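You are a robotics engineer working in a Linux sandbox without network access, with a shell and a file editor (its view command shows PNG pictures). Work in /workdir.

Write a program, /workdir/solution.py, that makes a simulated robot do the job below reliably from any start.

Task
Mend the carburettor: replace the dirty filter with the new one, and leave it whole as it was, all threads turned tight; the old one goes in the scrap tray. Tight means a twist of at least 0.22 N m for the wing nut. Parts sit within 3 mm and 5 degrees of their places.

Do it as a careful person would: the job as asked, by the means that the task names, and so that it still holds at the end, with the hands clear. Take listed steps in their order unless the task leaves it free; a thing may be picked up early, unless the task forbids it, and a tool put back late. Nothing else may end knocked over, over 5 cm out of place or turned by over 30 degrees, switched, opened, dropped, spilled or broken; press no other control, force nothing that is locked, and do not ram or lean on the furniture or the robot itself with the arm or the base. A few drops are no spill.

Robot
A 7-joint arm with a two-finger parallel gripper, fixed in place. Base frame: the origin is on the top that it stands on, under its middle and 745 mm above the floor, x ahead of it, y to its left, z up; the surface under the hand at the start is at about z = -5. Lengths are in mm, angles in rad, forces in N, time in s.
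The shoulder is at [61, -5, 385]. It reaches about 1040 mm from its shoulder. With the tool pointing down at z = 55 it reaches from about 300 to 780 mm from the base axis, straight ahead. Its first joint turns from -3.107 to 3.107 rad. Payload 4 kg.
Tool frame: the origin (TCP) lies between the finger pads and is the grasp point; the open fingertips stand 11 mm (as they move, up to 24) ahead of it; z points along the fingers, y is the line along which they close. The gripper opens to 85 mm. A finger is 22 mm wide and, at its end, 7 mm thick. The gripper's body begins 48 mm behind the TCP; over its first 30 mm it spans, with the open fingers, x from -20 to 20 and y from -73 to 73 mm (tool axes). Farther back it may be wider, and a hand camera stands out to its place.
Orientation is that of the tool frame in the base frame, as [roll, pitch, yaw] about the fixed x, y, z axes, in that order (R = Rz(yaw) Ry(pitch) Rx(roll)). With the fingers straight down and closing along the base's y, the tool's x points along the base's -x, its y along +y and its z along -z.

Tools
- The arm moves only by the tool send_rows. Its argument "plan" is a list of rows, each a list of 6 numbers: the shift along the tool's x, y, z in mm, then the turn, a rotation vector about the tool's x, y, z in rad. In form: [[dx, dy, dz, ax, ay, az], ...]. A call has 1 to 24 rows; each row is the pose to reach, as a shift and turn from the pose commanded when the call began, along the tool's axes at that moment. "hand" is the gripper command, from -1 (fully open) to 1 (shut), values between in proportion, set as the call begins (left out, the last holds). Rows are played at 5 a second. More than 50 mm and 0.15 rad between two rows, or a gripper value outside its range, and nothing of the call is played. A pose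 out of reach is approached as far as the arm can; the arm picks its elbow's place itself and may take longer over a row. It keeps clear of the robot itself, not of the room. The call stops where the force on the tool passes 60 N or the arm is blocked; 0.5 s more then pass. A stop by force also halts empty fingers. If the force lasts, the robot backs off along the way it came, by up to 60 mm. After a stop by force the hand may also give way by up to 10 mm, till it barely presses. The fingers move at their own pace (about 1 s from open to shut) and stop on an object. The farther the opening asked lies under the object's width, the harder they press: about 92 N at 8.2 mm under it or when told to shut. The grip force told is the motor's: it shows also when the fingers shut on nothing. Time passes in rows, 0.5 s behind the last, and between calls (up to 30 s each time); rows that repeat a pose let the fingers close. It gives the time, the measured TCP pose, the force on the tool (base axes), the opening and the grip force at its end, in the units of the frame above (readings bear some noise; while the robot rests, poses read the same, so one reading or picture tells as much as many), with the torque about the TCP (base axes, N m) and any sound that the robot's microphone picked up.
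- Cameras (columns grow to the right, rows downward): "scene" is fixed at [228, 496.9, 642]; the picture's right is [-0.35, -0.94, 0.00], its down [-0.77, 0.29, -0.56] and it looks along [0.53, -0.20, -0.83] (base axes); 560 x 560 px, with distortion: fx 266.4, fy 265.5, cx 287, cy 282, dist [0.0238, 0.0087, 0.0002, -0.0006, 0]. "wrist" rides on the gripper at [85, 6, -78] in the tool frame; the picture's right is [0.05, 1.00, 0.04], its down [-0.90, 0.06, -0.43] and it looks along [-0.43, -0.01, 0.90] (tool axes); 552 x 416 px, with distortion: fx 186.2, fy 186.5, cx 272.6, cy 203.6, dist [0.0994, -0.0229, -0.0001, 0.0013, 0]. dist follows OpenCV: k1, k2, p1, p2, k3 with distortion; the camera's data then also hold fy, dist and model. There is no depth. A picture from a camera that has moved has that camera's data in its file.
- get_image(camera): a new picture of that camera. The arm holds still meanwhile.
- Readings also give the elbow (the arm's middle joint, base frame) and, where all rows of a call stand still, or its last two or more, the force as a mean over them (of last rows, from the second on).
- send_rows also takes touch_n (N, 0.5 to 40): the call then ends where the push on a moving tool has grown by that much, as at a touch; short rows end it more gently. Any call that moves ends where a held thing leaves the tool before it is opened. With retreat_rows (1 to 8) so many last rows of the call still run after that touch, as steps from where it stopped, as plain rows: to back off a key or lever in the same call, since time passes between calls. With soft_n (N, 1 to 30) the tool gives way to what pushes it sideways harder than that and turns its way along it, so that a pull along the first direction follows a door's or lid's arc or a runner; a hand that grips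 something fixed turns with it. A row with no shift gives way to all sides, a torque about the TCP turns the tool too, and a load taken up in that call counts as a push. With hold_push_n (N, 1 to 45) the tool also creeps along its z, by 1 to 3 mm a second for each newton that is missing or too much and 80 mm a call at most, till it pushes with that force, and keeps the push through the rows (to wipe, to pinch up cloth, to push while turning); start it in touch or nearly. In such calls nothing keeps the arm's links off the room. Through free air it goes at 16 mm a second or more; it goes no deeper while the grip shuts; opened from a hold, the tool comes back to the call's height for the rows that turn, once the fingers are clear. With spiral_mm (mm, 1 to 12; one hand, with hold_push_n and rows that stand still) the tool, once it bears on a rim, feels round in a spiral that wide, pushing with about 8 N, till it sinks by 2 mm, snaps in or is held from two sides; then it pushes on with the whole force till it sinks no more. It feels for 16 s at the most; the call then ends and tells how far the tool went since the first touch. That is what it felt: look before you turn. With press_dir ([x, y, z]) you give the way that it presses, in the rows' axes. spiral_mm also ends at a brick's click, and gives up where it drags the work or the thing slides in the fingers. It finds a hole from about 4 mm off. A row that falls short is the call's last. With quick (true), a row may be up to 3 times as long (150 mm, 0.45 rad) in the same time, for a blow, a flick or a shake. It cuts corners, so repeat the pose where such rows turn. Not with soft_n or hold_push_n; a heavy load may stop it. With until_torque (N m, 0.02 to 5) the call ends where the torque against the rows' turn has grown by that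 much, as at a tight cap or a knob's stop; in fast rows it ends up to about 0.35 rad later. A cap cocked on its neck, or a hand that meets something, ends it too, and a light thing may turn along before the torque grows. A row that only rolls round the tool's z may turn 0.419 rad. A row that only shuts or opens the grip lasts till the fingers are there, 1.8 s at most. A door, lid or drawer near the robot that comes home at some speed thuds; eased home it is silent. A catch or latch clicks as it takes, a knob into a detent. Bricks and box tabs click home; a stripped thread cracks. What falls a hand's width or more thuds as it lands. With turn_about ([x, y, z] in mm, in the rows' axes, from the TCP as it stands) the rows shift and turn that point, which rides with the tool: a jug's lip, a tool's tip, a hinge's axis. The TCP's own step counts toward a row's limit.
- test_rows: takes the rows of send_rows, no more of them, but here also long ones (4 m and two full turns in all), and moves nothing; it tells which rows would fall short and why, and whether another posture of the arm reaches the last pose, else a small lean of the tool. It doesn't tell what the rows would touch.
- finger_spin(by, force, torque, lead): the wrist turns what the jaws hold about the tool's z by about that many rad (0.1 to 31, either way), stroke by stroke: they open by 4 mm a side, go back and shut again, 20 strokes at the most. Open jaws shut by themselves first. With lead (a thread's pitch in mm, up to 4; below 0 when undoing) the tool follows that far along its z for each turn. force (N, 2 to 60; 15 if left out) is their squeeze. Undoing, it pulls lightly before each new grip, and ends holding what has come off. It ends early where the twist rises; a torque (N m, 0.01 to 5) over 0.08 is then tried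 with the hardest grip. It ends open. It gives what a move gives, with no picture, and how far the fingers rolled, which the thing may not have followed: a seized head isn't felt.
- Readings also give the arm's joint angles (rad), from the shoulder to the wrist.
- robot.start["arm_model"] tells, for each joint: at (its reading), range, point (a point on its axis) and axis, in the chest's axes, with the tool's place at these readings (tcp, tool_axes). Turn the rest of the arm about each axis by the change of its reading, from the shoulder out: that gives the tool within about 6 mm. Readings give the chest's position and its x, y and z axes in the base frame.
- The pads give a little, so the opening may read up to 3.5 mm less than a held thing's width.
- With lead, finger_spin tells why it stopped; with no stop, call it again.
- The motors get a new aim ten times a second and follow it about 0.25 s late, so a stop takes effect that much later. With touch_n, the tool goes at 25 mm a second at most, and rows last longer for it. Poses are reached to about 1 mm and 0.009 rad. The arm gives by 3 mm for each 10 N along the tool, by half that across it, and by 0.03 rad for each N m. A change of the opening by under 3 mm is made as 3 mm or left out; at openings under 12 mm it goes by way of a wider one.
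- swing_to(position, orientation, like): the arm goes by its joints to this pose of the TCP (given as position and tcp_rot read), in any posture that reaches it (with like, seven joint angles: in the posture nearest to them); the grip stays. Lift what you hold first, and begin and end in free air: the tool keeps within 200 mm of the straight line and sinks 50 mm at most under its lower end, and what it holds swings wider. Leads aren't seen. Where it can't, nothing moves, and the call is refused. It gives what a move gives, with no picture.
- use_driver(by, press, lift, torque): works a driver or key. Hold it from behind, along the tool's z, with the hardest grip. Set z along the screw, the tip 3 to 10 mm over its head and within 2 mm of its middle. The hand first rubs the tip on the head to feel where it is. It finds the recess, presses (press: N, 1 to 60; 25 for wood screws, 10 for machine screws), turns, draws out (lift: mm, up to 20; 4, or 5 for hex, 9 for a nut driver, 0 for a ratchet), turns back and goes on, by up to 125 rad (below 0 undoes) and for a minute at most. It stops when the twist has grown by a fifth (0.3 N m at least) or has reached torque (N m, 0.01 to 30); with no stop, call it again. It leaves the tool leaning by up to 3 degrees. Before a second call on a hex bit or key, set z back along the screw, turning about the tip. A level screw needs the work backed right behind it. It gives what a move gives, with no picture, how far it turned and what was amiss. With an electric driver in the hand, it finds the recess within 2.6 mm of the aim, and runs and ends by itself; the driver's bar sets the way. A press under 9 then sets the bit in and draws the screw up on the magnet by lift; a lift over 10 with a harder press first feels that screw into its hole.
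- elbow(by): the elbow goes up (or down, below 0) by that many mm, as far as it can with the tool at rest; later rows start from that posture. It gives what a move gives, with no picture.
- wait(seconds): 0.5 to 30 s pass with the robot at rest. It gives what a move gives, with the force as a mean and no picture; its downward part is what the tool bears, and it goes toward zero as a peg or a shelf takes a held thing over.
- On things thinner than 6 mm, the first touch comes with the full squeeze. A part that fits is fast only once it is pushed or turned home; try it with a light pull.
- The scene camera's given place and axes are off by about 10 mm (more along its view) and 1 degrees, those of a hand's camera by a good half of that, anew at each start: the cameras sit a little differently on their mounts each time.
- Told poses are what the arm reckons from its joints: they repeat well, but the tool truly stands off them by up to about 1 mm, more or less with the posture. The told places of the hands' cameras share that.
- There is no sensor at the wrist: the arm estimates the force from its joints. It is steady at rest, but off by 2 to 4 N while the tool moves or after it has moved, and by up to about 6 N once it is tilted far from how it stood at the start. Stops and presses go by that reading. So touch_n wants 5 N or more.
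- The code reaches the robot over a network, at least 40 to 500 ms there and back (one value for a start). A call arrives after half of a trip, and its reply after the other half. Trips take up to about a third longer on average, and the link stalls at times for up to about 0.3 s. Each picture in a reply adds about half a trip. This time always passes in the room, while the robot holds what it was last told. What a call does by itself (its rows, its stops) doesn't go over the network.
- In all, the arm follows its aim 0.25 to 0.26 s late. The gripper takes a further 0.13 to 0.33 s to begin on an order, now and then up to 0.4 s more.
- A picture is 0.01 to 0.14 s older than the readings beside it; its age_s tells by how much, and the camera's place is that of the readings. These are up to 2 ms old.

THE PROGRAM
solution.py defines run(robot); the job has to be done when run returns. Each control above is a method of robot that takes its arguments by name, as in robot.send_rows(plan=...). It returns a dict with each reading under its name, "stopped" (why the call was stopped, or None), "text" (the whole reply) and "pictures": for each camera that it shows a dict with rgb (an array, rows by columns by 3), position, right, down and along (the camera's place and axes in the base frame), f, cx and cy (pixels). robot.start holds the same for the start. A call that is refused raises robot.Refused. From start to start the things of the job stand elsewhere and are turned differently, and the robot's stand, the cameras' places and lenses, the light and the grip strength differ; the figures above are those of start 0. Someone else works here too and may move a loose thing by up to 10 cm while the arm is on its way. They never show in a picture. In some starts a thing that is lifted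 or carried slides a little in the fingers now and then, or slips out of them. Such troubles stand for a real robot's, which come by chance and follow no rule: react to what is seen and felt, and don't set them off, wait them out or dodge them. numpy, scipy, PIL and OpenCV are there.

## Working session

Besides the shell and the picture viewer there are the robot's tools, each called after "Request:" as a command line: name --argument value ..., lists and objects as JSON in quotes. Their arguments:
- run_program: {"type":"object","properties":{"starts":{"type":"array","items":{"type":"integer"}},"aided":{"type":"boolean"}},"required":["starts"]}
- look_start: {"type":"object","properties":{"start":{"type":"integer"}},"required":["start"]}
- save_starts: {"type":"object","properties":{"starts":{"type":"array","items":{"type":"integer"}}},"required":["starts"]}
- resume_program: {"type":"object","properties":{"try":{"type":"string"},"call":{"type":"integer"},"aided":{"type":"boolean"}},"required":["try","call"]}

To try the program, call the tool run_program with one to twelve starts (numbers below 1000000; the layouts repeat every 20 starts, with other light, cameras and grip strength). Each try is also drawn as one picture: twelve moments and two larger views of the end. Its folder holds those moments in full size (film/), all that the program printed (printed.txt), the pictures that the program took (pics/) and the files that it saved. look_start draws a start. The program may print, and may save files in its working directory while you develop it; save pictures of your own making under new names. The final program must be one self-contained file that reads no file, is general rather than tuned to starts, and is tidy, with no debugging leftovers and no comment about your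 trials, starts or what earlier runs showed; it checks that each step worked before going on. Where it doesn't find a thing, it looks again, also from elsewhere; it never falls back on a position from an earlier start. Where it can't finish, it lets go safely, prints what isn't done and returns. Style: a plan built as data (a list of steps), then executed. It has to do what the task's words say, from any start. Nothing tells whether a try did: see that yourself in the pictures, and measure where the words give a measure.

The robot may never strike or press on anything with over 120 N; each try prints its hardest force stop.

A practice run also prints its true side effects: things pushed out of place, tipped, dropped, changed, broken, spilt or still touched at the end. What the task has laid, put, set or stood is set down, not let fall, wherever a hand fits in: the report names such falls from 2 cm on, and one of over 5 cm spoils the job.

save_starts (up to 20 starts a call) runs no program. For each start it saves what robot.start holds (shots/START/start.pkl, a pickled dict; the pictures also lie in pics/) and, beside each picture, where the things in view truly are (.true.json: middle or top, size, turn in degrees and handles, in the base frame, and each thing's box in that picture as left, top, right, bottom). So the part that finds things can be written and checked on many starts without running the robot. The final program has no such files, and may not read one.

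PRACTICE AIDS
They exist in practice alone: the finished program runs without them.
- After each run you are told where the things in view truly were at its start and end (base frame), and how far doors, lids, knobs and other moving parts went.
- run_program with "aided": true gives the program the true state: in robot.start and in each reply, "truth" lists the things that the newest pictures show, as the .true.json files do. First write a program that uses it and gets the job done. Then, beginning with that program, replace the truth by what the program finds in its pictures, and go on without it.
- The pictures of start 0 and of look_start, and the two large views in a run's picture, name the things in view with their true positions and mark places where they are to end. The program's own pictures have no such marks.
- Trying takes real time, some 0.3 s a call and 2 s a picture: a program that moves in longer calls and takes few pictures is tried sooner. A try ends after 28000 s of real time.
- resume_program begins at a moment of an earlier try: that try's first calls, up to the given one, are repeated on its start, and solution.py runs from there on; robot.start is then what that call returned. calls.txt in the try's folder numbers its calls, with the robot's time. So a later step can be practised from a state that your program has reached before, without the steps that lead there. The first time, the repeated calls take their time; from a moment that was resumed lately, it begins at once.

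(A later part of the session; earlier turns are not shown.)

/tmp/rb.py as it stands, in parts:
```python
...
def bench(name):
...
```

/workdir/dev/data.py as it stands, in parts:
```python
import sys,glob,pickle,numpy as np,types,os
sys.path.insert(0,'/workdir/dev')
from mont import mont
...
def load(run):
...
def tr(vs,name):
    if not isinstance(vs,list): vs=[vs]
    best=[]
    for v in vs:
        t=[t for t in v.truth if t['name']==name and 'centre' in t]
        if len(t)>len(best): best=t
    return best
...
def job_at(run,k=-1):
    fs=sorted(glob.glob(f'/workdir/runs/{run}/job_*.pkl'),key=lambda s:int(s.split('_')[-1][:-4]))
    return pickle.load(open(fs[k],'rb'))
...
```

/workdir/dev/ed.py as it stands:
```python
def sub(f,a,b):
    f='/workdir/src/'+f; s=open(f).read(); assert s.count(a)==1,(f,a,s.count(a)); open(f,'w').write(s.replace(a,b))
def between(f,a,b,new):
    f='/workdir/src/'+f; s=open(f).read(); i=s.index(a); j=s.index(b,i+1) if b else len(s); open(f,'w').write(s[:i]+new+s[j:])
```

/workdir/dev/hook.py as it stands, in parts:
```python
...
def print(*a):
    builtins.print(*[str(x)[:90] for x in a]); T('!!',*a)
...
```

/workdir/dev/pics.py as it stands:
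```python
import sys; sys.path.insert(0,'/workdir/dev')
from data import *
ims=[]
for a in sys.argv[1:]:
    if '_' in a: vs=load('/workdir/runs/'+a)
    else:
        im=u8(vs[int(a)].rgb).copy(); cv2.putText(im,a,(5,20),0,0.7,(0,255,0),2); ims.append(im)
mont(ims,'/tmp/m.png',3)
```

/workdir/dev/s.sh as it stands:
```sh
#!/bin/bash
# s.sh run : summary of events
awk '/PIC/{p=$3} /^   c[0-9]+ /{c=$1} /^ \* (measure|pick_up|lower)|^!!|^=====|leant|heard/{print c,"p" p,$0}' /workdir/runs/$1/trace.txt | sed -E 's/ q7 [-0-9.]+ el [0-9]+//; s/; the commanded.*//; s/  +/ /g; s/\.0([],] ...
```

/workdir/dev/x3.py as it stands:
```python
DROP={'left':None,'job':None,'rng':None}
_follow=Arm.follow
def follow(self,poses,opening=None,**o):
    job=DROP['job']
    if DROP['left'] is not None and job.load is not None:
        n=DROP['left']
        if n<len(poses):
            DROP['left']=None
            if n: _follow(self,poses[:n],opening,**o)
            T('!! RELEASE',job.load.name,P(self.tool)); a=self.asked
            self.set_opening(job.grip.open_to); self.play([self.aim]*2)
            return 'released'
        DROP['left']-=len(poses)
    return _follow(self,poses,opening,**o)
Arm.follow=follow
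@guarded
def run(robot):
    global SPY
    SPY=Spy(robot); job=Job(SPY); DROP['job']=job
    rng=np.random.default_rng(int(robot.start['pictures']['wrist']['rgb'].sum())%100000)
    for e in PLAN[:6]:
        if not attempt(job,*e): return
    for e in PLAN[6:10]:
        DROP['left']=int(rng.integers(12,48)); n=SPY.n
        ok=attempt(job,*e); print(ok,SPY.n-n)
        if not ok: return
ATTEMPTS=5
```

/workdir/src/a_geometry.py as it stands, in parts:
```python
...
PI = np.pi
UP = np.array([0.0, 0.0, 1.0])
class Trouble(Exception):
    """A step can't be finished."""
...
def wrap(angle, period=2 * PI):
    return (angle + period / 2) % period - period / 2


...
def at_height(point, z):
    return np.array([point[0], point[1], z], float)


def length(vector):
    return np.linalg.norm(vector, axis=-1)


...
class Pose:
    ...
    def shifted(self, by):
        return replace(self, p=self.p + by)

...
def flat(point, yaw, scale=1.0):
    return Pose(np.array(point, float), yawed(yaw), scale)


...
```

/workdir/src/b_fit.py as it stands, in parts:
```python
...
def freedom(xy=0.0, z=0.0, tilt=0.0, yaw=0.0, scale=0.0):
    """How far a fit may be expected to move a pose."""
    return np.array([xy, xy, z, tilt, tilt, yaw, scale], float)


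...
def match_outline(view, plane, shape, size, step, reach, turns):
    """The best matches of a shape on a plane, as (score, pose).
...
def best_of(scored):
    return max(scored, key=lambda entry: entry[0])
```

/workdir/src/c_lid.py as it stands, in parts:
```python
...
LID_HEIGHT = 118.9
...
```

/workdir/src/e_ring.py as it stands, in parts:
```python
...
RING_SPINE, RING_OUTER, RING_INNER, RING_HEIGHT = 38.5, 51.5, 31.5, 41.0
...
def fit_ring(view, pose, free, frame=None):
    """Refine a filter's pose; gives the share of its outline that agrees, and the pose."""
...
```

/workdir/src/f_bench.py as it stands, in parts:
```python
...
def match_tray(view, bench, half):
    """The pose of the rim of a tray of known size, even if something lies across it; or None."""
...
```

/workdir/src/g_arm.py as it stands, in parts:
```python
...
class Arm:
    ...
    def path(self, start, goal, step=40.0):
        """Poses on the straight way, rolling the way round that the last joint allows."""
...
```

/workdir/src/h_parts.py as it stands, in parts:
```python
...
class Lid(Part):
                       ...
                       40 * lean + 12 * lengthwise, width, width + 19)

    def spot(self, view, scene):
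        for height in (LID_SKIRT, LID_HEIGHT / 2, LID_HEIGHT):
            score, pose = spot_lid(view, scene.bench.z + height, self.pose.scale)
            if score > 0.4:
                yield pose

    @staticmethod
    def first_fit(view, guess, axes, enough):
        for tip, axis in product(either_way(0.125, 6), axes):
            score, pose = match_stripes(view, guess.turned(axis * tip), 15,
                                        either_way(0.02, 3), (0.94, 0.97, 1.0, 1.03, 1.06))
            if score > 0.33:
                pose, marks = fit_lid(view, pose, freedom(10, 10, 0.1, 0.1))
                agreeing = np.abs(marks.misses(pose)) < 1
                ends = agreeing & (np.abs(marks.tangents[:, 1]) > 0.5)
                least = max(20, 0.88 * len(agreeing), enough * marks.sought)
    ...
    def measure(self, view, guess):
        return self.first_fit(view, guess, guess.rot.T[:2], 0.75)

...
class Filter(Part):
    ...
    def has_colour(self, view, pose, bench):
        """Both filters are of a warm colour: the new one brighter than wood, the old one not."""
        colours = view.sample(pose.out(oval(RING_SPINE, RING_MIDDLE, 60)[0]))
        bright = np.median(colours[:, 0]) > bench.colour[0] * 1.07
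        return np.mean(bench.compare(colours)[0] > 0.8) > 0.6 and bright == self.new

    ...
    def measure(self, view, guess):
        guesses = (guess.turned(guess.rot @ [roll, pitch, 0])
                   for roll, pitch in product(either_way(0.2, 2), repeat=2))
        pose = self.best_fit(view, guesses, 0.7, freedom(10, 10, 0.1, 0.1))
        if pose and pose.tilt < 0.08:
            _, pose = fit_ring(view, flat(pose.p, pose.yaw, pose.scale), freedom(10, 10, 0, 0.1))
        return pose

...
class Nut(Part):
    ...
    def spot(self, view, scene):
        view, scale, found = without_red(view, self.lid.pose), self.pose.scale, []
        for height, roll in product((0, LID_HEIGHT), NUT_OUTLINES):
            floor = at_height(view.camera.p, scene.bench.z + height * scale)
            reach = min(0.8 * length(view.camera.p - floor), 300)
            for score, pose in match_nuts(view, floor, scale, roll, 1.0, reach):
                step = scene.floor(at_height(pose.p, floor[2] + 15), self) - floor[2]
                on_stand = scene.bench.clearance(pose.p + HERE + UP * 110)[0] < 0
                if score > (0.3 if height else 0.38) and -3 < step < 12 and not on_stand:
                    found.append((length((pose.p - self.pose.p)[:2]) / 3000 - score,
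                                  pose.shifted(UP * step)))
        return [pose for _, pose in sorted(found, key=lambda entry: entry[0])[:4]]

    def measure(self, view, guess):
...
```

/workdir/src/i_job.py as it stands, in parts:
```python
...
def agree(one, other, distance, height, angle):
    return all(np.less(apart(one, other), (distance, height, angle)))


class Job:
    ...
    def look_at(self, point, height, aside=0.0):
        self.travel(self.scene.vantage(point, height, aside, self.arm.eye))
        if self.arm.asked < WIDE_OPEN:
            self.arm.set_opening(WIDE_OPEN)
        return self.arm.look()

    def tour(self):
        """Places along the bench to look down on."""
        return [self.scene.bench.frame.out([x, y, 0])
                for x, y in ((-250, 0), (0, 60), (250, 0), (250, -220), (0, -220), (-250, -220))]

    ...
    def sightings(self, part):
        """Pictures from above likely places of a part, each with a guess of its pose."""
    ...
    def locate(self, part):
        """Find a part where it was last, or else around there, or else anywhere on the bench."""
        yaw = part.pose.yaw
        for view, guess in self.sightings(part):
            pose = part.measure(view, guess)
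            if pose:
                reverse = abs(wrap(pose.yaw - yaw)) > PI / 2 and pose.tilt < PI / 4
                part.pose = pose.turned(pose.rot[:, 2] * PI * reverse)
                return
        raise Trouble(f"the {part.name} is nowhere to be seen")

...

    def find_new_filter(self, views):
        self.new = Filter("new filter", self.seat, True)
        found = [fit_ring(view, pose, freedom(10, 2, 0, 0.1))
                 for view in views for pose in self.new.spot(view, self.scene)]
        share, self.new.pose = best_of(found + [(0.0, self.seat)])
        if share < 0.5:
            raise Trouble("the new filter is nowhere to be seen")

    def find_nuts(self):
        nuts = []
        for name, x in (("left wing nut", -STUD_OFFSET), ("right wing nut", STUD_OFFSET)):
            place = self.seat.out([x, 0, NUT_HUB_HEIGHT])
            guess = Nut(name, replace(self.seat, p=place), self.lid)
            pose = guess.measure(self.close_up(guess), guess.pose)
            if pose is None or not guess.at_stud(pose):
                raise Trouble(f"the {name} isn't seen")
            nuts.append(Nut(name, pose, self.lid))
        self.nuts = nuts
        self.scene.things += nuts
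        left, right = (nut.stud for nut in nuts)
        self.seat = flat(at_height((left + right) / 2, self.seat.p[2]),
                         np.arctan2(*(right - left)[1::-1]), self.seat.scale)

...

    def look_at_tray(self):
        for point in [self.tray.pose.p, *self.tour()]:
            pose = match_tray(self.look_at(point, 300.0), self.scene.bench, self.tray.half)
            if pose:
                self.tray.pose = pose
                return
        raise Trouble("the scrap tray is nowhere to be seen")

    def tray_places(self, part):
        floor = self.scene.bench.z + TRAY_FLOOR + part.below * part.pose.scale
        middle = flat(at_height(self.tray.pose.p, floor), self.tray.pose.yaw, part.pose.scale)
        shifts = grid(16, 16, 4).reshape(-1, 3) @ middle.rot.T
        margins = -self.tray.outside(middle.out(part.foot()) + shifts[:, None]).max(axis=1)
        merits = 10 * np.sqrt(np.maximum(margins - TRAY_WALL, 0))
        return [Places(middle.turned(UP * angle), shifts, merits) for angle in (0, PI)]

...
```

```bash
cd /workdir && cat > /tmp/e2.py <<'EOF'
import sys; sys.path.insert(0,'/workdir/dev')
from ed import *
between('h_parts.py','''    def spot(self, view, scene):
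        for height in (RING_HEIGHT,''','''    @staticmethod
    def best_fit(''','''    def matches(self, view, bench):
        """Rings of its colour in a picture, each with the share of its outline that agrees."""
        for height in (RING_HEIGHT, (RING_HEIGHT + LID_HEIGHT) / 2, LID_HEIGHT):
            z = bench.z + height * self.pose.scale
            below = flat(at_height(view.camera.p, z), 0.0, self.pose.scale)
            if view.camera.p[2] - z > 120:
                found = match_outline(view, below, ring_shape, 100, 2.5,
                                      0.9 * (view.camera.p[2] - z), np.arange(30) * PI / 30)
                for rough in [p for _, p in found if self.has_colour(view, p, bench)][:1]:
                    share, pose = fit_ring(view, rough, freedom(10, 10, 0.1, 0.1))
                    if share > 0.45 and self.has_colour(view, pose, bench):
                        yield share, pose

    def spot(self, view, scene):
        return best_first(self.matches(view, scene.bench))

''')
sub('h_parts.py','''                    found.append((length((pose.p - self.pose.p)[:2]) / 3000 - score,
                                  pose.shifted(UP * step)))
        return [pose for _, pose in sorted(found, key=lambda entry: entry[0])[:4]]
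''','''                    found.append((score - length((pose.p - self.pose.p)[:2]) / 3000,
                                  pose.shifted(UP * step)))
        return best_first(found)[:4]
''')
sub('b_fit.py','''    return max(scored, key=lambda entry: entry[0])
''','''    return max(scored, key=lambda entry: entry[0])


def best_first(scored):
    return [pose for _, pose in sorted(scored, key=lambda entry: -entry[0])]
''')
between('i_job.py','''    def find_new_filter(self, views):''','''    def find_nuts(self):''','''    def find_new_filter(self, views):
        self.new = Filter("new filter", self.seat, True)
        found = best_first(chain(*(self.new.matches(view, self.scene.bench) for view in views)))
        if not found:
            raise Trouble("the new filter is nowhere to be seen")
        self.new.pose = found[0]

''')
sub('i_job.py','''        yaw = part.pose.yaw
        for view, guess in self.sightings(part):
            pose = part.measure(view, guess)
            if pose:
''','''        yaw = part.pose.yaw
        twins = [t.pose for t in self.scene.things if isinstance(t, type(part)) and t is not part]
        for view, guess in self.sightings(part):
            pose = part.measure(view, guess)
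            if pose and not any(agree(pose, twin, 8.0, 15.0, PI) for twin in twins):
''')
EOF
python3 /tmp/e2.py; cat > /tmp/v5.py <<'EOF'
import sys,time; sys.path.insert(0,'/workdir/dev')
from data import *
for r in sorted(glob.glob('/workdir/runs/02[23456]_*')):
    vs=load(r)
    try: j=job_at(r.split('/')[-1],4); b=j.scene.bench
    except Exception: continue
    t=tr(vs,'new filter')[0]
    sv=[v for v in vs if 'survey' in v.tag]
    t0=time.time()
    f=[m for v in sv for m in j.new.matches(v,b)]
    f.sort(key=lambda e:-e[0])
    d=lambda p:length(p.p-UP*20-t['centre'])
    tv=[v for v in vs if 'look_at_tray' in v.tag][:3]; tt=tr(vs,'scrap tray')[0]
    mt=[match_tray(v,b,j.tray.half) for v in tv+sv]
    print(r[-11:],' '.join('%.2f:%d t%.1f'%(s,d(p),np.degrees(p.tilt)) for s,p in f[:1]),'| false',' '.join('%.2f:%d'%(s,d(p)) for s,p in f if d(p)>15)[:17],'| tray',*['-' if p is None else '%d/%.1f'%(length(p.p[:2]-tt['centre'][:2]),np.degrees(wrap(p.yaw-np.radians(tt['yaw']),PI/2))) for p in mt])
EOF
python3 /tmp/v5.py
```

```text
/022_start1 0.96:1 t0.4 | false 0.64:29 0.57:42 0 | tray 0/-0.6 - - - - 21/0.6
022_start12 0.94:3 t5.2 | false 0.57:40 0.50:46 0 | tray 2/0.0 - - - - -
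022_start17 0.96:2 t4.8 | false 0.59:16 0.51:42 | tray 3/0.0 - - - - -
022_start19 0.99:4 t2.3 | false 0.57:41 0.52:62 | tray 2/-0.4 - - - - -
/022_start4 1.00:3 t2.3 | false 0.69:17 0.62:45 0 | tray 4/-0.6 - - - - -
/022_start6 1.00:20 t6.8 | false 1.00:20 0.62:48 0 | tray 1/0.4 5/0.4 - - - 2/-0.3
023_start11 0.94:1 t2.5 | false 0.70:50 0.62:30 | tray 2/0.0 - - - - -
023_start14 0.98:16 t1.9 | false 0.98:16 0.96:35 0 | tray 1/-0.0 - - - - 16/-1.1
023_start16 1.00:4 t1.7 | false 0.57:40 | tray 3/-0.1 7/-0.3 - - - -
/023_start2 0.98:3 t2.8 | false 0.66:23 0.59:48 0 | tray 3/0.0 2/0.6 - - - 10/0.0
/023_start5 0.97:2 t2.0 | false 0.66:28 0.57:48 0 | tray 2/-0.3 - - - - 25/-0.9
/023_start8 0.97:6 t5.9 | false 0.57:38 0.56:42 | tray 1/0.0 - - - - -
024_start20 0.99:4 t4.7 | false 0.72:28 0.68:39 0 | tray 3/0.4 2/0.4 2/0.4 0/1.0 - - - -
024_start21 0.98:3 t0.5 | false 0.59:44 0.54:44 | tray 0/-0.0 0/-0.0 2/-0.0 - - - - 16/-0.0
024_start22 1.00:3 t2.1 | false 0.65:29 0.57:44 0 | tray 0/0.0 1/0.0 0/0.0 2/0.0 - - - -
024_start23 0.96:3 t0.8 | false 0.60:26 | tray 1/0.0 2/0.0 2/0.0 - - - - -
024_start24 0.94:3 t1.7 | false 0.57:41 0.48:50 | tray 1/-0.6 0/-0.6 3/-0.6 - - - - -
024_start25 0.96:1 t2.5 | false 0.63:39 0.54:45 | tray 1/-0.1 1/-0.1 1/-0.1 - - - - 26/-2.6
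024_start26 0.73:2 t1.7 | false 0.50:16 | tray 1/0.4 2/-0.1 1/-0.1 6/0.4 - - - -
024_start27 0.91:1 t4.6 | false 0.56:42 0.54:46 | tray 1/-0.4 1/-0.4 2/-0.4 - - - - -
024_start28 0.80:1 t0.8 | false 0.46:44 | tray 1/0.6 1/0.6 2/0.6 - - - - -
024_start29 0.99:1 t0.7 | false 0.68:28 0.62:41 0 | tray 2/-0.1 2/-0.1 2/-0.1 - - - - 13/2.3
025_start30 0.99:4 t3.3 | false 0.52:47 0.47:398 | tray 1/0.1 0/0.1 2/0.1 - - - - -
025_start31 0.90:1 t2.8 | false 0.72:29 0.68:51 0 | tray 1/-0.6 1/-0.6 1/-0.6 - - - - -
025_start32 1.00:4 t5.0 | false 0.67:31 0.50:41 | tray 3/0.0 4/0.0 5/0.0 - - - - -
025_start33 0.98:3 t0.9 | false 0.67:36 0.62:27 0 | tray 0/0.4 0/0.4 0/0.4 - - - - -
025_start34 0.99:3 t1.4 | false 0.55:23 0.47:59 | tray 0/-0.0 0/-0.0 1/-0.0 - - - - 8/-2.4
025_start35 1.00:2 t1.8 | false 0.61:16 0.61:49 0 | tray 1/0.4 1/0.4 2/0.4 - - - - 18/1.0
025_start36 0.98:5 t2.1 | false  | tray 1/-0.1 1/-0.1 3/-0.1 5/-0.1 - - - -
025_start37 0.95:2 t2.4 | false 0.56:43 0.50:19 0 | tray 1/0.0 1/0.0 3/0.0 - - - - -
025_start38 0.98:3 t2.9 | false 0.62:42 | tray 1/0.4 2/0.4 2/0.4 - - - - 25/1.0
025_start39 0.94:4 t3.4 | false 0.58:40 0.49:60 0 | tray 1/-0.4 0/-0.4 0/-0.4 - - - - -
026_start41 0.94:2 t1.4 | false 0.67:33 0.51:44 | tray 0/-0.0 2/-0.6 2/-0.6 1/-0.0 - - - - -
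026_start43 0.98:10 t4.7 | false 0.98:17 0.57:41 | tray 0/0.0 0/0.0 2/0.6 - - - - 17/0.6
026_start45 0.97:4 t2.8 | false 0.66:26 0.57:43 0 | tray 0/-0.1 1/-0.1 1/-0.1 1/-0.3 - - - - 26/-0.9
026_start47 0.96:4 t4.5 | false 0.62:46 0.52:489  | tray 3/0.1 3/-0.4 4/-0.4 3/0.1 - - - - -
026_start52 0.98:1 t2.2 | false 0.61:39 0.49:42 | tray 1/0.0 1/0.0 2/0.0 3/0.0 25/0.0 - - - -
026_start54 0.98:32 t4.2 | false 0.98:32 0.62:52 0 | tray 1/-0.0 2/-0.0 2/-0.0 - - - - 17/-0.6
026_start56 0.98:1 t0.5 | false 0.67:49 0.63:15 0 | tray 0/-0.1 2/-0.1 2/-0.1 0/-0.7 8/-0.3 - - - 8/1.0
026_start58 0.92:3 t2.5 | false 0.62:41 | tray 2/0.4 2/0.4 3/0.4 3/0.4 - - - - 22/0.4
```

```bash
cd /workdir && cat > /tmp/e3.py <<'EOF'
import sys; sys.path.insert(0,'/workdir/dev')
from ed import *
sub('h_parts.py','def matches(self, view, bench):','def matches(self, view, bench, free):')
sub('h_parts.py','share, pose = fit_ring(view, rough, freedom(10, 10, 0.1, 0.1))','share, pose = fit_ring(view, rough, free)')
sub('h_parts.py','self.matches(view, scene.bench))','self.matches(view, scene.bench, freedom(10, 10, 0.1, 0.1)))')
sub('i_job.py','''        found = best_first(chain(*(self.new.matches(view, self.scene.bench) for view in views)))
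''','''        level = freedom(10, 2, 0, 0.1)
        found = best_first(match for view in views
                           for match in self.new.matches(view, self.scene.bench, level))
''')
between('i_job.py','''    def look_at_tray(self):''','''    def tray_places(self, part):''','''    def look_at_tray(self):
        """See where the tray stands now, from right above it."""
        def seen_over(point):
            return match_tray(self.look_at(point, 300.0), self.scene.bench, self.tray.half)

        for point in [self.tray.pose.p, *self.tour()]:
            pose = seen_over(point)
            if pose and length((pose.p - point)[:2]) > 30:
                pose = seen_over(pose.p)
            if pose:
                self.tray.pose = pose
                return
        raise Trouble("the scrap tray is nowhere to be seen")

''')
EOF
python3 /tmp/e3.py; sed -i 's/j.new.matches(v,b)/j.new.matches(v,b,freedom(10,2,0,0.1))/; s/for v in tv+sv/for v in []/' /tmp/v5.py; python3 /tmp/v5.py | awk '{printf "%s %s; ", $2,$3}'; dev/build.sh dev/resume.py dev/x3.py
```

```text
0.96:1 t0.0; 0.92:1 t0.0; 0.92:2 t0.0; 0.99:3 t0.0; 1.00:3 t0.0; 0.98:1 t0.0; 0.95:1 t0.0; 0.98:3 t0.0; 1.00:4 t0.0; 0.99:3 t0.0; 0.98:1 t0.0; 0.95:4 t0.0; 0.97:4 t0.0; 0.97:3 t0.0; 0.99:2 t0.0; 0.95:3 t0.0; 0.92:0 t0.0; 0.94:0 t0.0; 0.73:2 t0.0; 0.88:2 t0.0; 0.77:0 t0.0; 0.97:1 t0.0; 0.99:2 t0.0; 0.90:1 t0.0; 0.99:4 t0.0; 0.98:3 t0.0; 0.97:1 t0.0; 1.00:1 t0.0; 0.98:5 t0.0; 0.95:1 t0.0; 1.00:3 t0.0; 0.93:0 t0.0; 0.94:1 t0.0; 0.92:1 t0.0; 0.99:3 t0.0; 0.96:3 t0.0; 0.93:2 t0.0; 0.91:4 t0.0; 0.96:3 t0.0; 0.91:3 t0.0; 
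```

Request:
run_program --starts '[41,47,56,58]' --aided true

```text
start 41: the program ran to its end; ended at 746 s after 419 calls; force stops 0; side effects: none; picture: runs/027_start41/film.png
truly, at the start (base frame, mm): new filter middle [526.0, -394.0, 15.0], turned -121.0 degrees; air cleaner lid middle [585.0, -231.0, 114.0], turned 92.0 degrees; wing nut middle [587.0, -288.0, 120.0], turned 92.0 degrees; wing nut middle [582.0, -174.0, 121.0], turned -126.0 degrees; dirty filter middle [585.0, -231.0, 86.0], turned 92.0 degrees; scrap tray top [576.0, 35.0, -2.0], turned 96.0 degrees; carburettor leaflet middle [273.0, -138.0, 127.0], turned 90.0 degrees
truly, at the end (base frame, mm): new filter middle [584.0, -230.0, 86.0], turned 92.0 degrees; air cleaner lid middle [736.0, -386.0, 6.0], turned 58.0 degrees; wing nut middle [448.0, -130.0, 3.0], turned -138.0 degrees; dirty filter middle [573.0, 31.0, 20.0], turned -85.0 degrees; scrap tray top [577.0, 35.0, -2.0], turned 96.0 degrees; carburettor leaflet middle [273.0, -138.0, 127.0], turned 90.0 degrees; scrap tray middle [577.0, 35.0, 10.0], turned 96.0 degrees
truly, parts that move: blue kit box left front ear turns from 90 (shut) to 0 (open) degrees: -0 at the start, -0 to -0 on the way, -0 at the end; blue kit box left side turns from 90 (shut) to 0 (open) degrees: 0 at the start, 0 to 0 on the way, 0 at the end; blue kit box left back ear turns from 90 (shut) to 0 (open) degrees: 0 at the start, 0 to 0 on the way, 0 at the end
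take off the lid: released
True 28
put the dirty filter in the scrap tray: released
True 59
fit the new filter: released
True 52
put the lid back: released
put the lid back: the lid is nowhere to be seen
put the lid back: the lid is nowhere to be seen
put the lid back: the lid is nowhere to be seen
put the lid back: the lid is nowhere to be seen
False 117

start 47: the program ran to its end; ended at 676 s after 370 calls; force stops 0; side effects: af dirty was dropped, not set down; picture: runs/027_start47/film.png
truly, at the start (base frame, mm): new filter middle [569.0, -423.0, 13.0], turned -44.0 degrees; air cleaner lid middle [568.0, -175.0, 112.0], turned 95.0 degrees; wing nut middle [573.0, -232.0, 117.0], turned 95.0 degrees; dirty filter middle [568.0, -175.0, 83.0], turned 95.0 degrees; scrap tray top [560.0, 59.0, -5.0], turned 91.0 degrees; kit box leaflet middle [343.0, -578.0, 124.0], turned -85.0 degrees; blue kit box left front ear middle [105.0, -414.0, -7.0], turned to -0.0 degrees (shut 90.0, open 0.0); hub bearing middle [91.0, -334.0, 2.0], turned -140.0 degrees; blue kit box left side middle [138.0, -516.0, -7.0], turned to 0.0 degrees (shut 90.0, open 0.0); dust cap middle [77.0, -222.0, 2.0], turned -53.0 degrees; blue kit box left back ear middle [170.0, -617.0, -7.0], turned to 0.0 degrees (shut 90.0, open 0.0); blue kit box front wall middle [0.0, -449.0, -7.0], turned to -0.0 degrees (shut 90.0, open 0.0); grease pot middle [13.0, -267.0, 4.0], turned -33.0 degrees; carburettor leaflet middle [276.0, -73.0, 124.0], turned 108.0 degrees; blue kit box wall top middle [-9.0, -422.0, -7.0], turned to -0.0 degrees (shut 90.0, open 0.0); blue kit box inner wall middle [-17.0, -396.0, -7.0], turned to 0.0 degrees (shut 90.0, open 0.0)
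truly, at the end (base frame, mm): new filter middle [568.0, -175.0, 83.0], turned 96.0 degrees; air cleaner lid middle [567.0, -175.0, 112.0], turned 96.0 degrees; wing nut middle [656.0, -337.0, 0.0], turned 35.0 degrees; dirty filter middle [550.0, 59.0, 17.0], turned -97.0 degrees; scrap tray top [561.0, 59.0, -5.0], turned 91.0 degrees; carburettor leaflet middle [276.0, -73.0, 124.0], turned 108.0 degrees; scrap tray middle [561.0, 59.0, 7.0], turned 91.0 degrees
truly, parts that move: blue kit box left front ear turns from 90 (shut) to 0 (open) degrees: -0 at the start, -0 to -0 on the way, -0 at the end; blue kit box left side turns from 90 (shut) to 0 (open) degrees: 0 at the start, 0 to 0 on the way, 0 at the end; blue kit box left back ear turns from 90 (shut) to 0 (open) degrees: 0 at the start, 0 to 0 on the way, 0 at the end; blue kit box front wall turns from 90 (shut) to 0 (open) degrees: -0 at the start, -0 to -0 on the way, -0 at the end; blue kit box wall top turns from 90 (shut) to 0 (open) degrees: -0 at the start, -0 to -0 on the way, -0 at the end; blue kit box inner wall turns from 90 (shut) to 0 (open) degrees: 0 at the start, 0 to 0 on the way, 0 at the end; blue kit box left lid wing turns from 90 (shut) to 0 (open) degrees: 0 at the start, 0 to 0 on the way, 0 at the end; blue kit box back wall turns from 90 (shut) to 0 (open) degrees: -0 at the start, -0 to -0 on the way, -0 at the end
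take off the lid: released
True 29
put the dirty filter in the scrap tray: released
True 34
fit the new filter: released
True 49
put the lid back: released
True 46

start 56: the program ran to its end; ended at 805 s after 369 calls; force stops 0; side effects: af dirty was dropped, not set down; picture: runs/027_start56/film.png
truly, at the start (base frame, mm): new filter middle [740.0, 185.0, 16.0], turned -132.0 degrees; air cleaner lid middle [552.0, 342.0, 114.0], turned 136.0 degrees; wing nut middle [593.0, 302.0, 121.0], turned 80.0 degrees; wing nut middle [512.0, 381.0, 119.0], turned 136.0 degrees; dirty filter middle [552.0, 342.0, 86.0], turned 136.0 degrees; scrap tray top [384.0, 520.0, -2.0], turned 140.0 degrees; carburettor leaflet middle [277.0, 287.0, 127.0], turned 125.0 degrees; hub bearing middle [299.0, -36.0, 5.0], turned -7.0 degrees
truly, at the end (base frame, mm): new filter middle [551.0, 342.0, 86.0], turned 135.0 degrees; air cleaner lid middle [690.0, 338.0, 6.0], turned 96.0 degrees; wing nut middle [752.0, 30.0, 3.0], turned -2.0 degrees; wing nut middle [587.0, 171.0, 3.0], turned 25.0 degrees; dirty filter middle [380.0, 514.0, 20.0], turned -41.0 degrees; scrap tray top [385.0, 520.0, -2.0], turned 140.0 degrees; white lens middle [858.0, 51.0, 21.0], turned 85.0 degrees; kit box leaflet middle [640.0, -111.0, 127.0], turned -44.0 degrees; carburettor leaflet middle [277.0, 287.0, 127.0], turned 125.0 degrees; scrap tray middle [385.0, 520.0, 9.0], turned 140.0 degrees
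truly, parts that move: blue kit box left front ear turns from 90 (shut) to 0 (open) degrees: -0 at the start, -0 to -0 on the way, -0 at the end; blue kit box left side turns from 90 (shut) to 0 (open) degrees: 0 at the start, 0 to 0 on the way, 0 at the end; blue kit box inner wall turns from 90 (shut) to 0 (open) degrees: 0 at the start, 0 to 0 on the way, 0 at the end; blue kit box wall top turns from 90 (shut) to 0 (open) degrees: -0 at the start, -0 to -0 on the way, -0 at the end; blue kit box front wall turns from 90 (shut) to 0 (open) degrees: -0 at the start, -0 to -0 on the way, -0 at the end; blue kit box left back ear turns from 90 (shut) to 0 (open) degrees: 0 at the start, 0 to 0 on the way, 0 at the end
take off the lid: released
True 30
put the dirty filter in the scrap tray: released
True 60
fit the new filter: released
True 46
put the lid back: the lid is no longer where it was
put the lid back: released
put the lid back: the hand has no room or reach for the lid
put the lid back: the hand has no room or reach for the lid
put the lid back: the hand has no room or reach for the lid
False 53

start 58: the program ran to its end; ended at 861 s after 386 calls; force stops 0; side effects: none; picture: runs/027_start58/film.png
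truly, at the start (base frame, mm): new filter middle [528.0, -386.0, 17.0], turned 135.0 degrees; air cleaner lid middle [553.0, -171.0, 118.0], turned 90.0 degrees; wing nut middle [554.0, -229.0, 124.0], turned 90.0 degrees; wing nut middle [553.0, -112.0, 124.0], turned 90.0 degrees; dirty filter middle [553.0, -171.0, 89.0], turned 90.0 degrees; scrap tray top [558.0, 92.0, -1.0], turned 71.0 degrees; carburettor leaflet middle [292.0, -69.0, 127.0], turned 84.0 degrees; scrap tray middle [558.0, 92.0, 9.0], turned 71.0 degrees
truly, at the end (base frame, mm): new filter middle [526.0, -390.0, 17.0], turned 138.0 degrees; air cleaner lid middle [537.0, -361.0, 65.0], turned 92.0 degrees; wing nut middle [650.0, -328.0, 4.0], turned 105.0 degrees; wing nut middle [673.0, -40.0, 4.0], turned -60.0 degrees; dirty filter middle [564.0, 93.0, 21.0], turned 71.0 degrees; scrap tray top [558.0, 92.0, -1.0], turned 71.0 degrees; kit box leaflet middle [293.0, -551.0, 127.0], turned -90.0 degrees; white lens middle [562.0, -579.0, 21.0], turned 135.0 degrees; carburettor leaflet middle [292.0, -69.0, 127.0], turned 84.0 degrees; red lens middle [645.0, -638.0, 21.0], turned 37.0 degrees; orange lens middle [508.0, -702.0, 21.0], turned 99.0 degrees
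truly, parts that move: blue kit box left front ear turns from 90 (shut) to 0 (open) degrees: -0 at the start, -0 to -0 on the way, -0 at the end; blue kit box left side turns from 90 (shut) to 0 (open) degrees: 0 at the start, 0 to 0 on the way, 0 at the end
take off the lid: released
True 44
put the dirty filter in the scrap tray: released
True 62
fit the new filter: the new filter is nowhere to be seen
fit the new filter: the hand has no room or reach for the new filter
fit the new filter: the hand has no room or reach for the new filter
fit the new filter: the hand has no room or reach for the new filter
fit the new filter: the hand has no room or reach for the new filter
False 95
```

```bash
cd /workdir && for s in 41 56; do echo == $s; dev/s.sh 027_start$s | sed -n '/put the lid back call/,$p' | head -16; done; echo == 58;  dev/s.sh 027_start58 | sed -n '/take off the lid call/,/put the dirty filter in the scrap tray call/p'
```

```text
== 41
c302 p68 ===== put the lid back call 302
c306 p69 measure lid None TRUE [698, -496, 6] y73.0 t0 z[-6, 18]
c312 p71 measure lid [ 698.4 -496.1 2.4] y73.0 t0.2 TRUE [698, -496, 6] y73.0 t0 z[-6, 18]
c312 p71 pick_up lid rough False cost 18.0 tool [ 692.1 -494.1 30.5] y-17.0 t26.0
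c323 p75 !! RELEASE lid [ 623.4 -335.6 176.4] y-5.3 t25.6
c325 p75 !! put the lid back: released
c331 p76 measure lid None TRUE [736, -386, 6] y58.0 t180 z[-6, 18]
c348 p83 !! put the lid back: the lid is nowhere to be seen
c351 p84 measure lid None TRUE [736, -386, 6] y58.0 t180 z[-6, 18]
c357 p86 measure lid None TRUE [736, -386, 6] y58.0 t180 z[-6, 18]
c374 p92 !! put the lid back: the lid is nowhere to be seen
c377 p93 measure lid None TRUE [736, -386, 6] y58.0 t180 z[-6, 18]
c396 p100 !! put the lid back: the lid is nowhere to be seen
c399 p101 measure lid None TRUE [736, -386, 6] y58.0 t180 z[-6, 18]
c418 p108 !! put the lid back: the lid is nowhere to be seen
c419 p108 !! False 117
== 56
c316 p68 ===== put the lid back call 316
c319 p69 measure lid [732. 355.9 1.6] y-44.7 t0.4 TRUE [732, 355, 6] y135.0 t0 z[-6, 18]
c319 p69 pick_up lid rough False cost 12.0 tool [727. 350.8 29.5] y45.3 t16.8
c322 p70 !! put the lid back: the lid is no longer where it was
c327 p71 measure lid None TRUE [721, 290, 6] y135.0 t0 z[-6, 18]
c332 p73 measure lid [720. 290.2 1.7] y-44.7 t0.1 TRUE [721, 290, 6] y135.0 t0 z[-6, 18]
c332 p73 pick_up lid rough False cost 6.0 tool [717.5 287.7 28.7] y45.3 t8.6
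c346 p77 !! RELEASE lid [687.3 297. 174.7] y45.5 t8.2
c348 p77 !! put the lid back: released
c354 p78 measure lid None TRUE [690, 338, 6] y96.0 t0 z[-6, 18]
c360 p80 measure lid [688.8 339.3 1.6] y-84.2 t0.1 TRUE [690, 338, 6] y96.0 t0 z[-6, 18]
c360 p80 !! put the lid back: the hand has no room or reach for the lid
c364 p81 measure lid [689.4 339.1 1.3] y-84.2 t0.1 TRUE [690, 338, 6] y96.0 t0 z[-6, 18]
c364 p81 !! put the lid back: the hand has no room or reach for the lid
c368 p82 measure lid [689. 338.9 1.5] y-84.2 t0.2 TRUE [690, 338, 6] y96.0 t0 z[-6, 18]
c368 p82 !! put the lid back: the hand has no room or reach for the lid
== 58
c185 p26 ===== take off the lid call 185
c189 p27 measure lid [ 553.9 -170. 114.8] y-89.5 t0.5 TRUE [554, -171, 118] y90.0 t0 z[106, 131]
c189 p27 pick_up lid rough False cost 0.0 tool [ 553.7 -170.1 140.4] y0.5 t0.5
c201 p31 !! RELEASE lid [ 523.6 -302.9 173.8] y0.3 t0.4
c203 p31 !! take off the lid: released
c208 p32 measure lid None TRUE [527, -363, 67] y107.0 t48 z[-23, 156]
c213 p34 measure lid None TRUE [537, -361, 65] y91.0 t44 z[-21, 151]
c216 p35 measure lid None TRUE [537, -361, 65] y91.0 t44 z[-21, 151]
c226 p39 measure lid None TRUE [537, -361, 65] y92.0 t44 z[-21, 151]
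c229 p40 measure lid [ 538.1 -358.6 62.5] y82.5 t44.7 TRUE [537, -361, 65] y92.0 t44 z[-21, 151]
c229 p40 !! True 44
c229 p40 ===== put the dirty filter in the scrap tray call 229
```

```bash
cd /workdir && python3 dev/pics.py 027_start41 76 77 027_start56 79 80 027_start58 33 40
```

```text
(no output)
```

View /tmp/m.png

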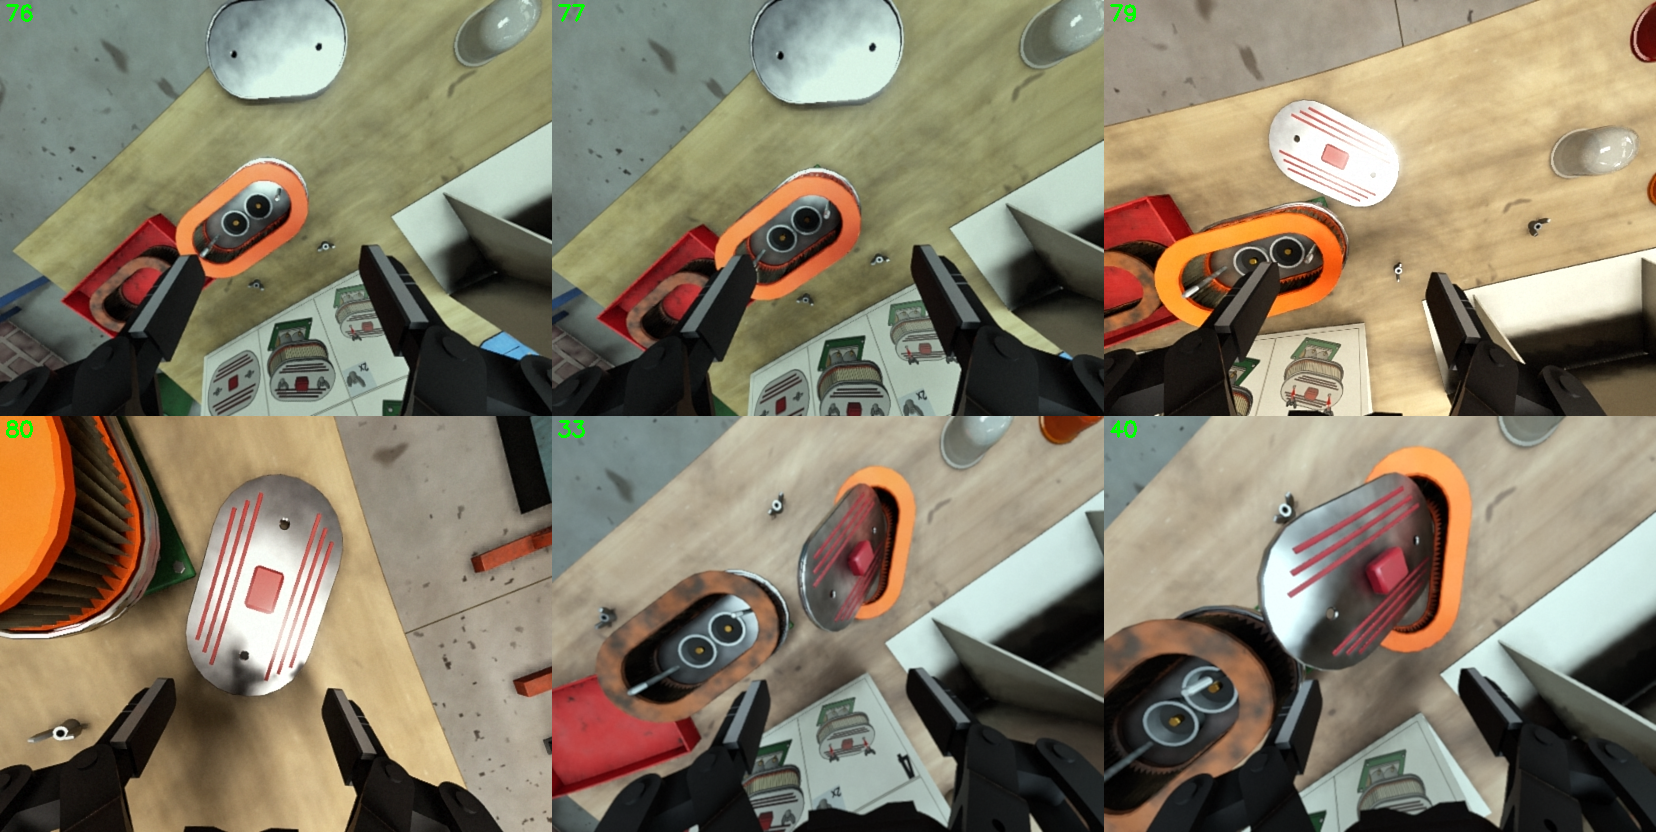

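```bash
cd /workdir && for r in runs/01[3-9]_* runs/02[0-5]_*; do if [ -f $r/trace.txt ] && ! grep -q RELEASE $r/trace.txt; then grep -E '^!! ' $r/trace.txt | grep -v 'is replaced' | grep -E "seen in the fingers|slid|left the|leaves|lost|no longer in" | sed "s|^|${r#runs/} |" | cut -c1-130; fi; done; ls -d runs/01[3-9]_* runs/02[0-5]_* | wc -l; cat src/g_arm.py
```

```text
013_start0 !! fit the new filter: stopped in row 7: the held thing left the tool; the commanded pose is now the measured one
013_start1 !! fit the new filter: the new filter isn't seen in the fingers
014_start0 !! take off the right wing nut: stopped in row 24: the held thing left the tool; the commanded pose is now the measured
014_start0 !! fit the new filter: the new filter has slid far in the fingers
014_start1 !! fit the new filter: the new filter isn't seen in the fingers
014_start3 !! fit the new filter: the new filter has slid far in the fingers
014_start6 !! take off the lid: the lid isn't seen in the fingers
014_start6 !! put the lid back: the lid isn't seen in the fingers
014_start6 !! put the lid back: the lid isn't seen in the fingers
014_start6 !! put the lid back: the lid isn't seen in the fingers
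017_start0 !! take off the right wing nut: stopped in row 21: the held thing left the tool; the commanded pose is now the measured
017_start2 !! put the lid back: the lid has slid far in the fingers
017_start7 !! put the lid back: stopped in row 6: the held thing left the tool; the commanded pose is now the measured one
017_start7 !! put the lid back: stopped in row 6: the held thing left the tool; the commanded pose is now the measured one
017_start9 !! put the dirty filter in the scrap tray: the dirty filter has slid far in the fingers
018_start10 !! put the dirty filter in the scrap tray: the dirty filter has slid far in the fingers
018_start14 !! screw the left wing nut tight: stopped in row 9: the held thing left the tool; the commanded pose is now the measur
018_start17 !! take off the left wing nut: stopped in row 4: the held thing left the tool; the commanded pose is now the measured 
018_start19 !! take off the left wing nut: stopped in row 4: the held thing left the tool; the commanded pose is now the measured 
018_start19 !! screw the left wing nut tight: stopped in row 6: the held thing left the tool; the commanded pose is now the measur
018_start19 !! screw the left wing nut tight: stopped in row 19: the held thing left the tool; the commanded pose is now the measu
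020_start19 !! screw the right wing nut tight: stopped in row 7: the held thing left the tool; the commanded pose is now the measu
022_start12 !! drop1: stopped in row 3: the held thing left the tool; the commanded pose is now the measured one
022_start4 !! drop0: stopped in row 8: the held thing left the tool; the commanded pose is now the measured one
023_start2 !! drop0: stopped in row 14: the held thing left the tool; the commanded pose is now the measured one
025_start32 !! take off the left wing nut: stopped in row 6: the held thing left the tool; the commanded pose is now the measured 
69
# ---------------------------------------------------------------------------------- the arm

SHOULDER, WRIST_REACH, WRIST_BEHIND = np.array([60.0, 0.0, 385.0]), 721.0, 309.5
WIDE_OPEN, PAD_HALF = 85.0, 11.0
FREE_HEIGHT, MOST_LEAN = 350.0, 1.15


def azimuth(point):
    return np.arctan2(point[..., 1] - SHOULDER[1], point[..., 0] - SHOULDER[0])


def wrist_place(tool):
    return tool.out([0, 0, -WRIST_BEHIND])


def within_reach(tool, shifts=0.0):
    """Whether the arm takes this pose with ease, after each of the shifts."""
    wrist = wrist_place(tool) + shifts
    stretch, roll = length(wrist - SHOULDER), wrap(tool.yaw - azimuth(wrist))
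    return (stretch < WRIST_REACH - 6) & (stretch > 300) & (np.abs(roll) < 2.3)


def drawn_in(tool):
    """The pose, moved toward the robot as far as the arm's reach asks for."""
    wrist = wrist_place(tool)
    reach = np.sqrt(WRIST_REACH ** 2 - (wrist - SHOULDER)[2] ** 2)
    return tool.shifted(-toward(azimuth(wrist)) * max(length((wrist - SHOULDER)[:2]) - reach, 0))


def pads_on(point, depth, yaw, lean, opening):
    """The tool with its pads on a point, and their lowest corner that much below it."""
    way = np.copysign(1, lean)
    aside = min(PAD_HALF, depth / np.tan(2 * abs(lean) + 1e-6))
    corner = pointing_down(point - UP * depth - toward(yaw) * way * aside, yaw, lean)
    return replace(corner, p=corner.out([way * PAD_HALF, 0, -tip_reach(opening)]))


def hand_points(opening):
    """Corners of the fingers, the gripper's body, the camera and the wrist, in tool axes."""
    tip, half = tip_reach(opening), opening / 2
    slabs = [(-11, 11, half, tip), (-11, 11, half + 8, tip), (-13, 13, half + 14, tip - 20),
             (-18, 18, half + 26, tip - 42), (-20, 20, 63 + 0.12 * opening, -50),
             (-38, 38, 63, -90), (-68, -38, 30, -82), (-68, -38, 0, -82), (-68, -38, 30, -125),
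             (65, 102, 48, -70), (65, 108, 48, -105), (65, 102, 16, -70), (-45, 92, 48, -150),
             (-45, 45, 45, -220), (-55, 55, 55, -290)]
    return np.array([[x, side * y, z] for low, high, y, z in slabs
                     for x in (low, (low + high) / 2, high) for side in (-1, 1)])


class Arm:
    """Moves in base coordinates; aim follows the pose that the robot was last told."""

    def __init__(self, robot):
        self.robot = robot
        self.mount = np.zeros(6)
        self.note(robot.start)
        self.aim, self.asked = self.tool, WIDE_OPEN
        self.told_eye = self.tool.into(robot.start["pictures"]["wrist"]["position"])

    def note(self, reply):
        self.tool = Pose(np.array(reply["position"], float),
                         Rotation.from_euler("xyz", reply["tcp_rot"]).as_matrix())
        self.opening, self.squeeze = reply["width"], reply["grip_force"]
        self.joints, self.twist = reply["joint angles"], reply["moment"][2]

    @property
    def eye(self):
        return self.told_eye + self.mount[:3]

    @property
    def gripping(self):
        return self.squeeze > 6 and self.opening > 1.5

    def look(self):
        picture = self.robot.get_image(camera="wrist")["pictures"]["wrist"]
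        return View(picture, self.tool, self.opening, self.mount)

    def play(self, poses, opening=None, **options):
        """Send poses as rows; gives why the call was stopped, if it was."""
        if any(pose.rot[2, 2] > -np.cos(MOST_LEAN) for pose in poses):
            raise Trouble("the hand would have to lean too far")
        steps = [pose.seen_from(self.aim) for pose in poses]
        if opening is not None:
            self.asked = opening
            options["hand"] = float(1 - 2 * opening / WIDE_OPEN)
        reply = self.robot.send_rows(plan=[np.r_[s.p, turn_vector(s.rot)].tolist() for s in steps],
                                     **options)
        self.note(reply)
        stopped = reply["stopped"] or ("out of reach" if "out of reach" in reply["text"] else "")
        if "row's line" in stopped:
            way = poses[-1].p - self.aim.p
            share = way @ (self.tool.p - self.aim.p) / (way @ way + 1e-9)
            self.aim = self.aim.shifted(way * share)
        elif stopped or "hold_push_n" in options:
            self.aim = self.tool
        else:
            self.aim = poses[-1]
        return stopped

    def path(self, start, goal, step=40.0):
        """Poses on the straight way, rolling the way round that the last joint allows."""
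        roll = wrap(goal.yaw - start.yaw)
        joint = self.joints[6] + roll - wrap(azimuth(goal.p) - azimuth(start.p))
        if abs(roll) > 0.2:
            roll += wrap(joint) - joint
        tip, way = turn_vector((yawed(roll) @ start.rot).T @ goal.rot), goal.p - start.p
        count = int(max(length(way) / step, (abs(roll) + length(tip)) / 0.14,
                        (length(way) + WRIST_BEHIND * abs(roll) * max(start.tilt, goal.tilt)) / 45,
                        (length(way) + WRIST_BEHIND * length(tip)) / 45)) + 1
        return [drawn_in(Pose(start.p + way * share,
                              yawed(roll * share) @ start.rot @ turn(tip * share)))
                for share in np.arange(1, count + 1) / count]

    def follow(self, poses, opening=None, **options):
        """Play any number of poses; gives why they were stopped, if they were."""
        for first in range(0, len(poses), 24):
            stopped = self.play(poses[first:first + 24], opening, **options)
            if stopped:
                return stopped
        return ""

    def glide(self, goal, step=40.0, **options):
        poses = self.path(self.aim, goal, step)
        return self.follow(poses + poses[-1:], **options)

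    def move(self, goal, step=40.0, exact=False, **options):
        """Go straight to a pose through free air, and make up for drift of the aim."""
        goal = drawn_in(goal)
        stopped = self.glide(goal, step, **options)
        drift = self.drift()
        if not stopped and drift.any():
            self.aim = self.aim.shifted(drift[:3]).turned(drift[3:])
            stopped = exact and self.glide(goal, step)
        if stopped:
            raise Trouble(stopped)
        if length(self.tool.p - goal.p) > 15:
            raise Trouble("the arm falls short")

    def drift(self):
        """How far the tool stands off the aim, where that is more than the arm's own steps."""
        error = np.r_[self.tool.p - self.aim.p, turn_vector(self.tool.rot @ self.aim.rot.T)]
        grain = np.repeat([0.4, 0.004], 3)
        return np.where(np.abs(error) > 2 * grain, error - np.sign(error) * grain, 0.0)

    def feel(self, z, force=6.0):
        """Go slowly up or down to a height; tells whether something stopped the tool."""
        return bool(self.glide(self.aim.raised_to(z), 2.5, touch_n=force))

    def set_opening(self, opening):
        self.play([self.aim], opening)

    def roll(self, angle, rise=0.0, opening=None, pace=0.4, about=None, **options):
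        """Turn about the vertical, after the fingers have gone to the opening."""
        count = int(abs(angle) / pace) + 1
        shares = np.arange(opening is None, count + 1) / count
        return self.follow([self.aim.turned(UP * angle * share, about).shifted(UP * rise * share)
                            for share in shares], opening, **options)

    def unwind(self):
        """Leave a posture in which the first joint faces backward, close to its end."""
        heading = float(azimuth(self.tool.p))
        if abs(wrap(self.joints[0] - heading)) > PI / 2:
            self.move(self.aim.raised_to(max(self.aim.p[2], FREE_HEIGHT)))
            with suppress(self.robot.Refused):
                self.note(self.robot.swing_to(
                    position=self.aim.p.tolist(),
                    orientation=Rotation.from_matrix(self.aim.rot).as_euler("xyz").tolist(),
                    like=[heading, 0.5, 0.0, 1.5, 0.0, 1.0, 0.0]))
                self.aim = self.tool
```

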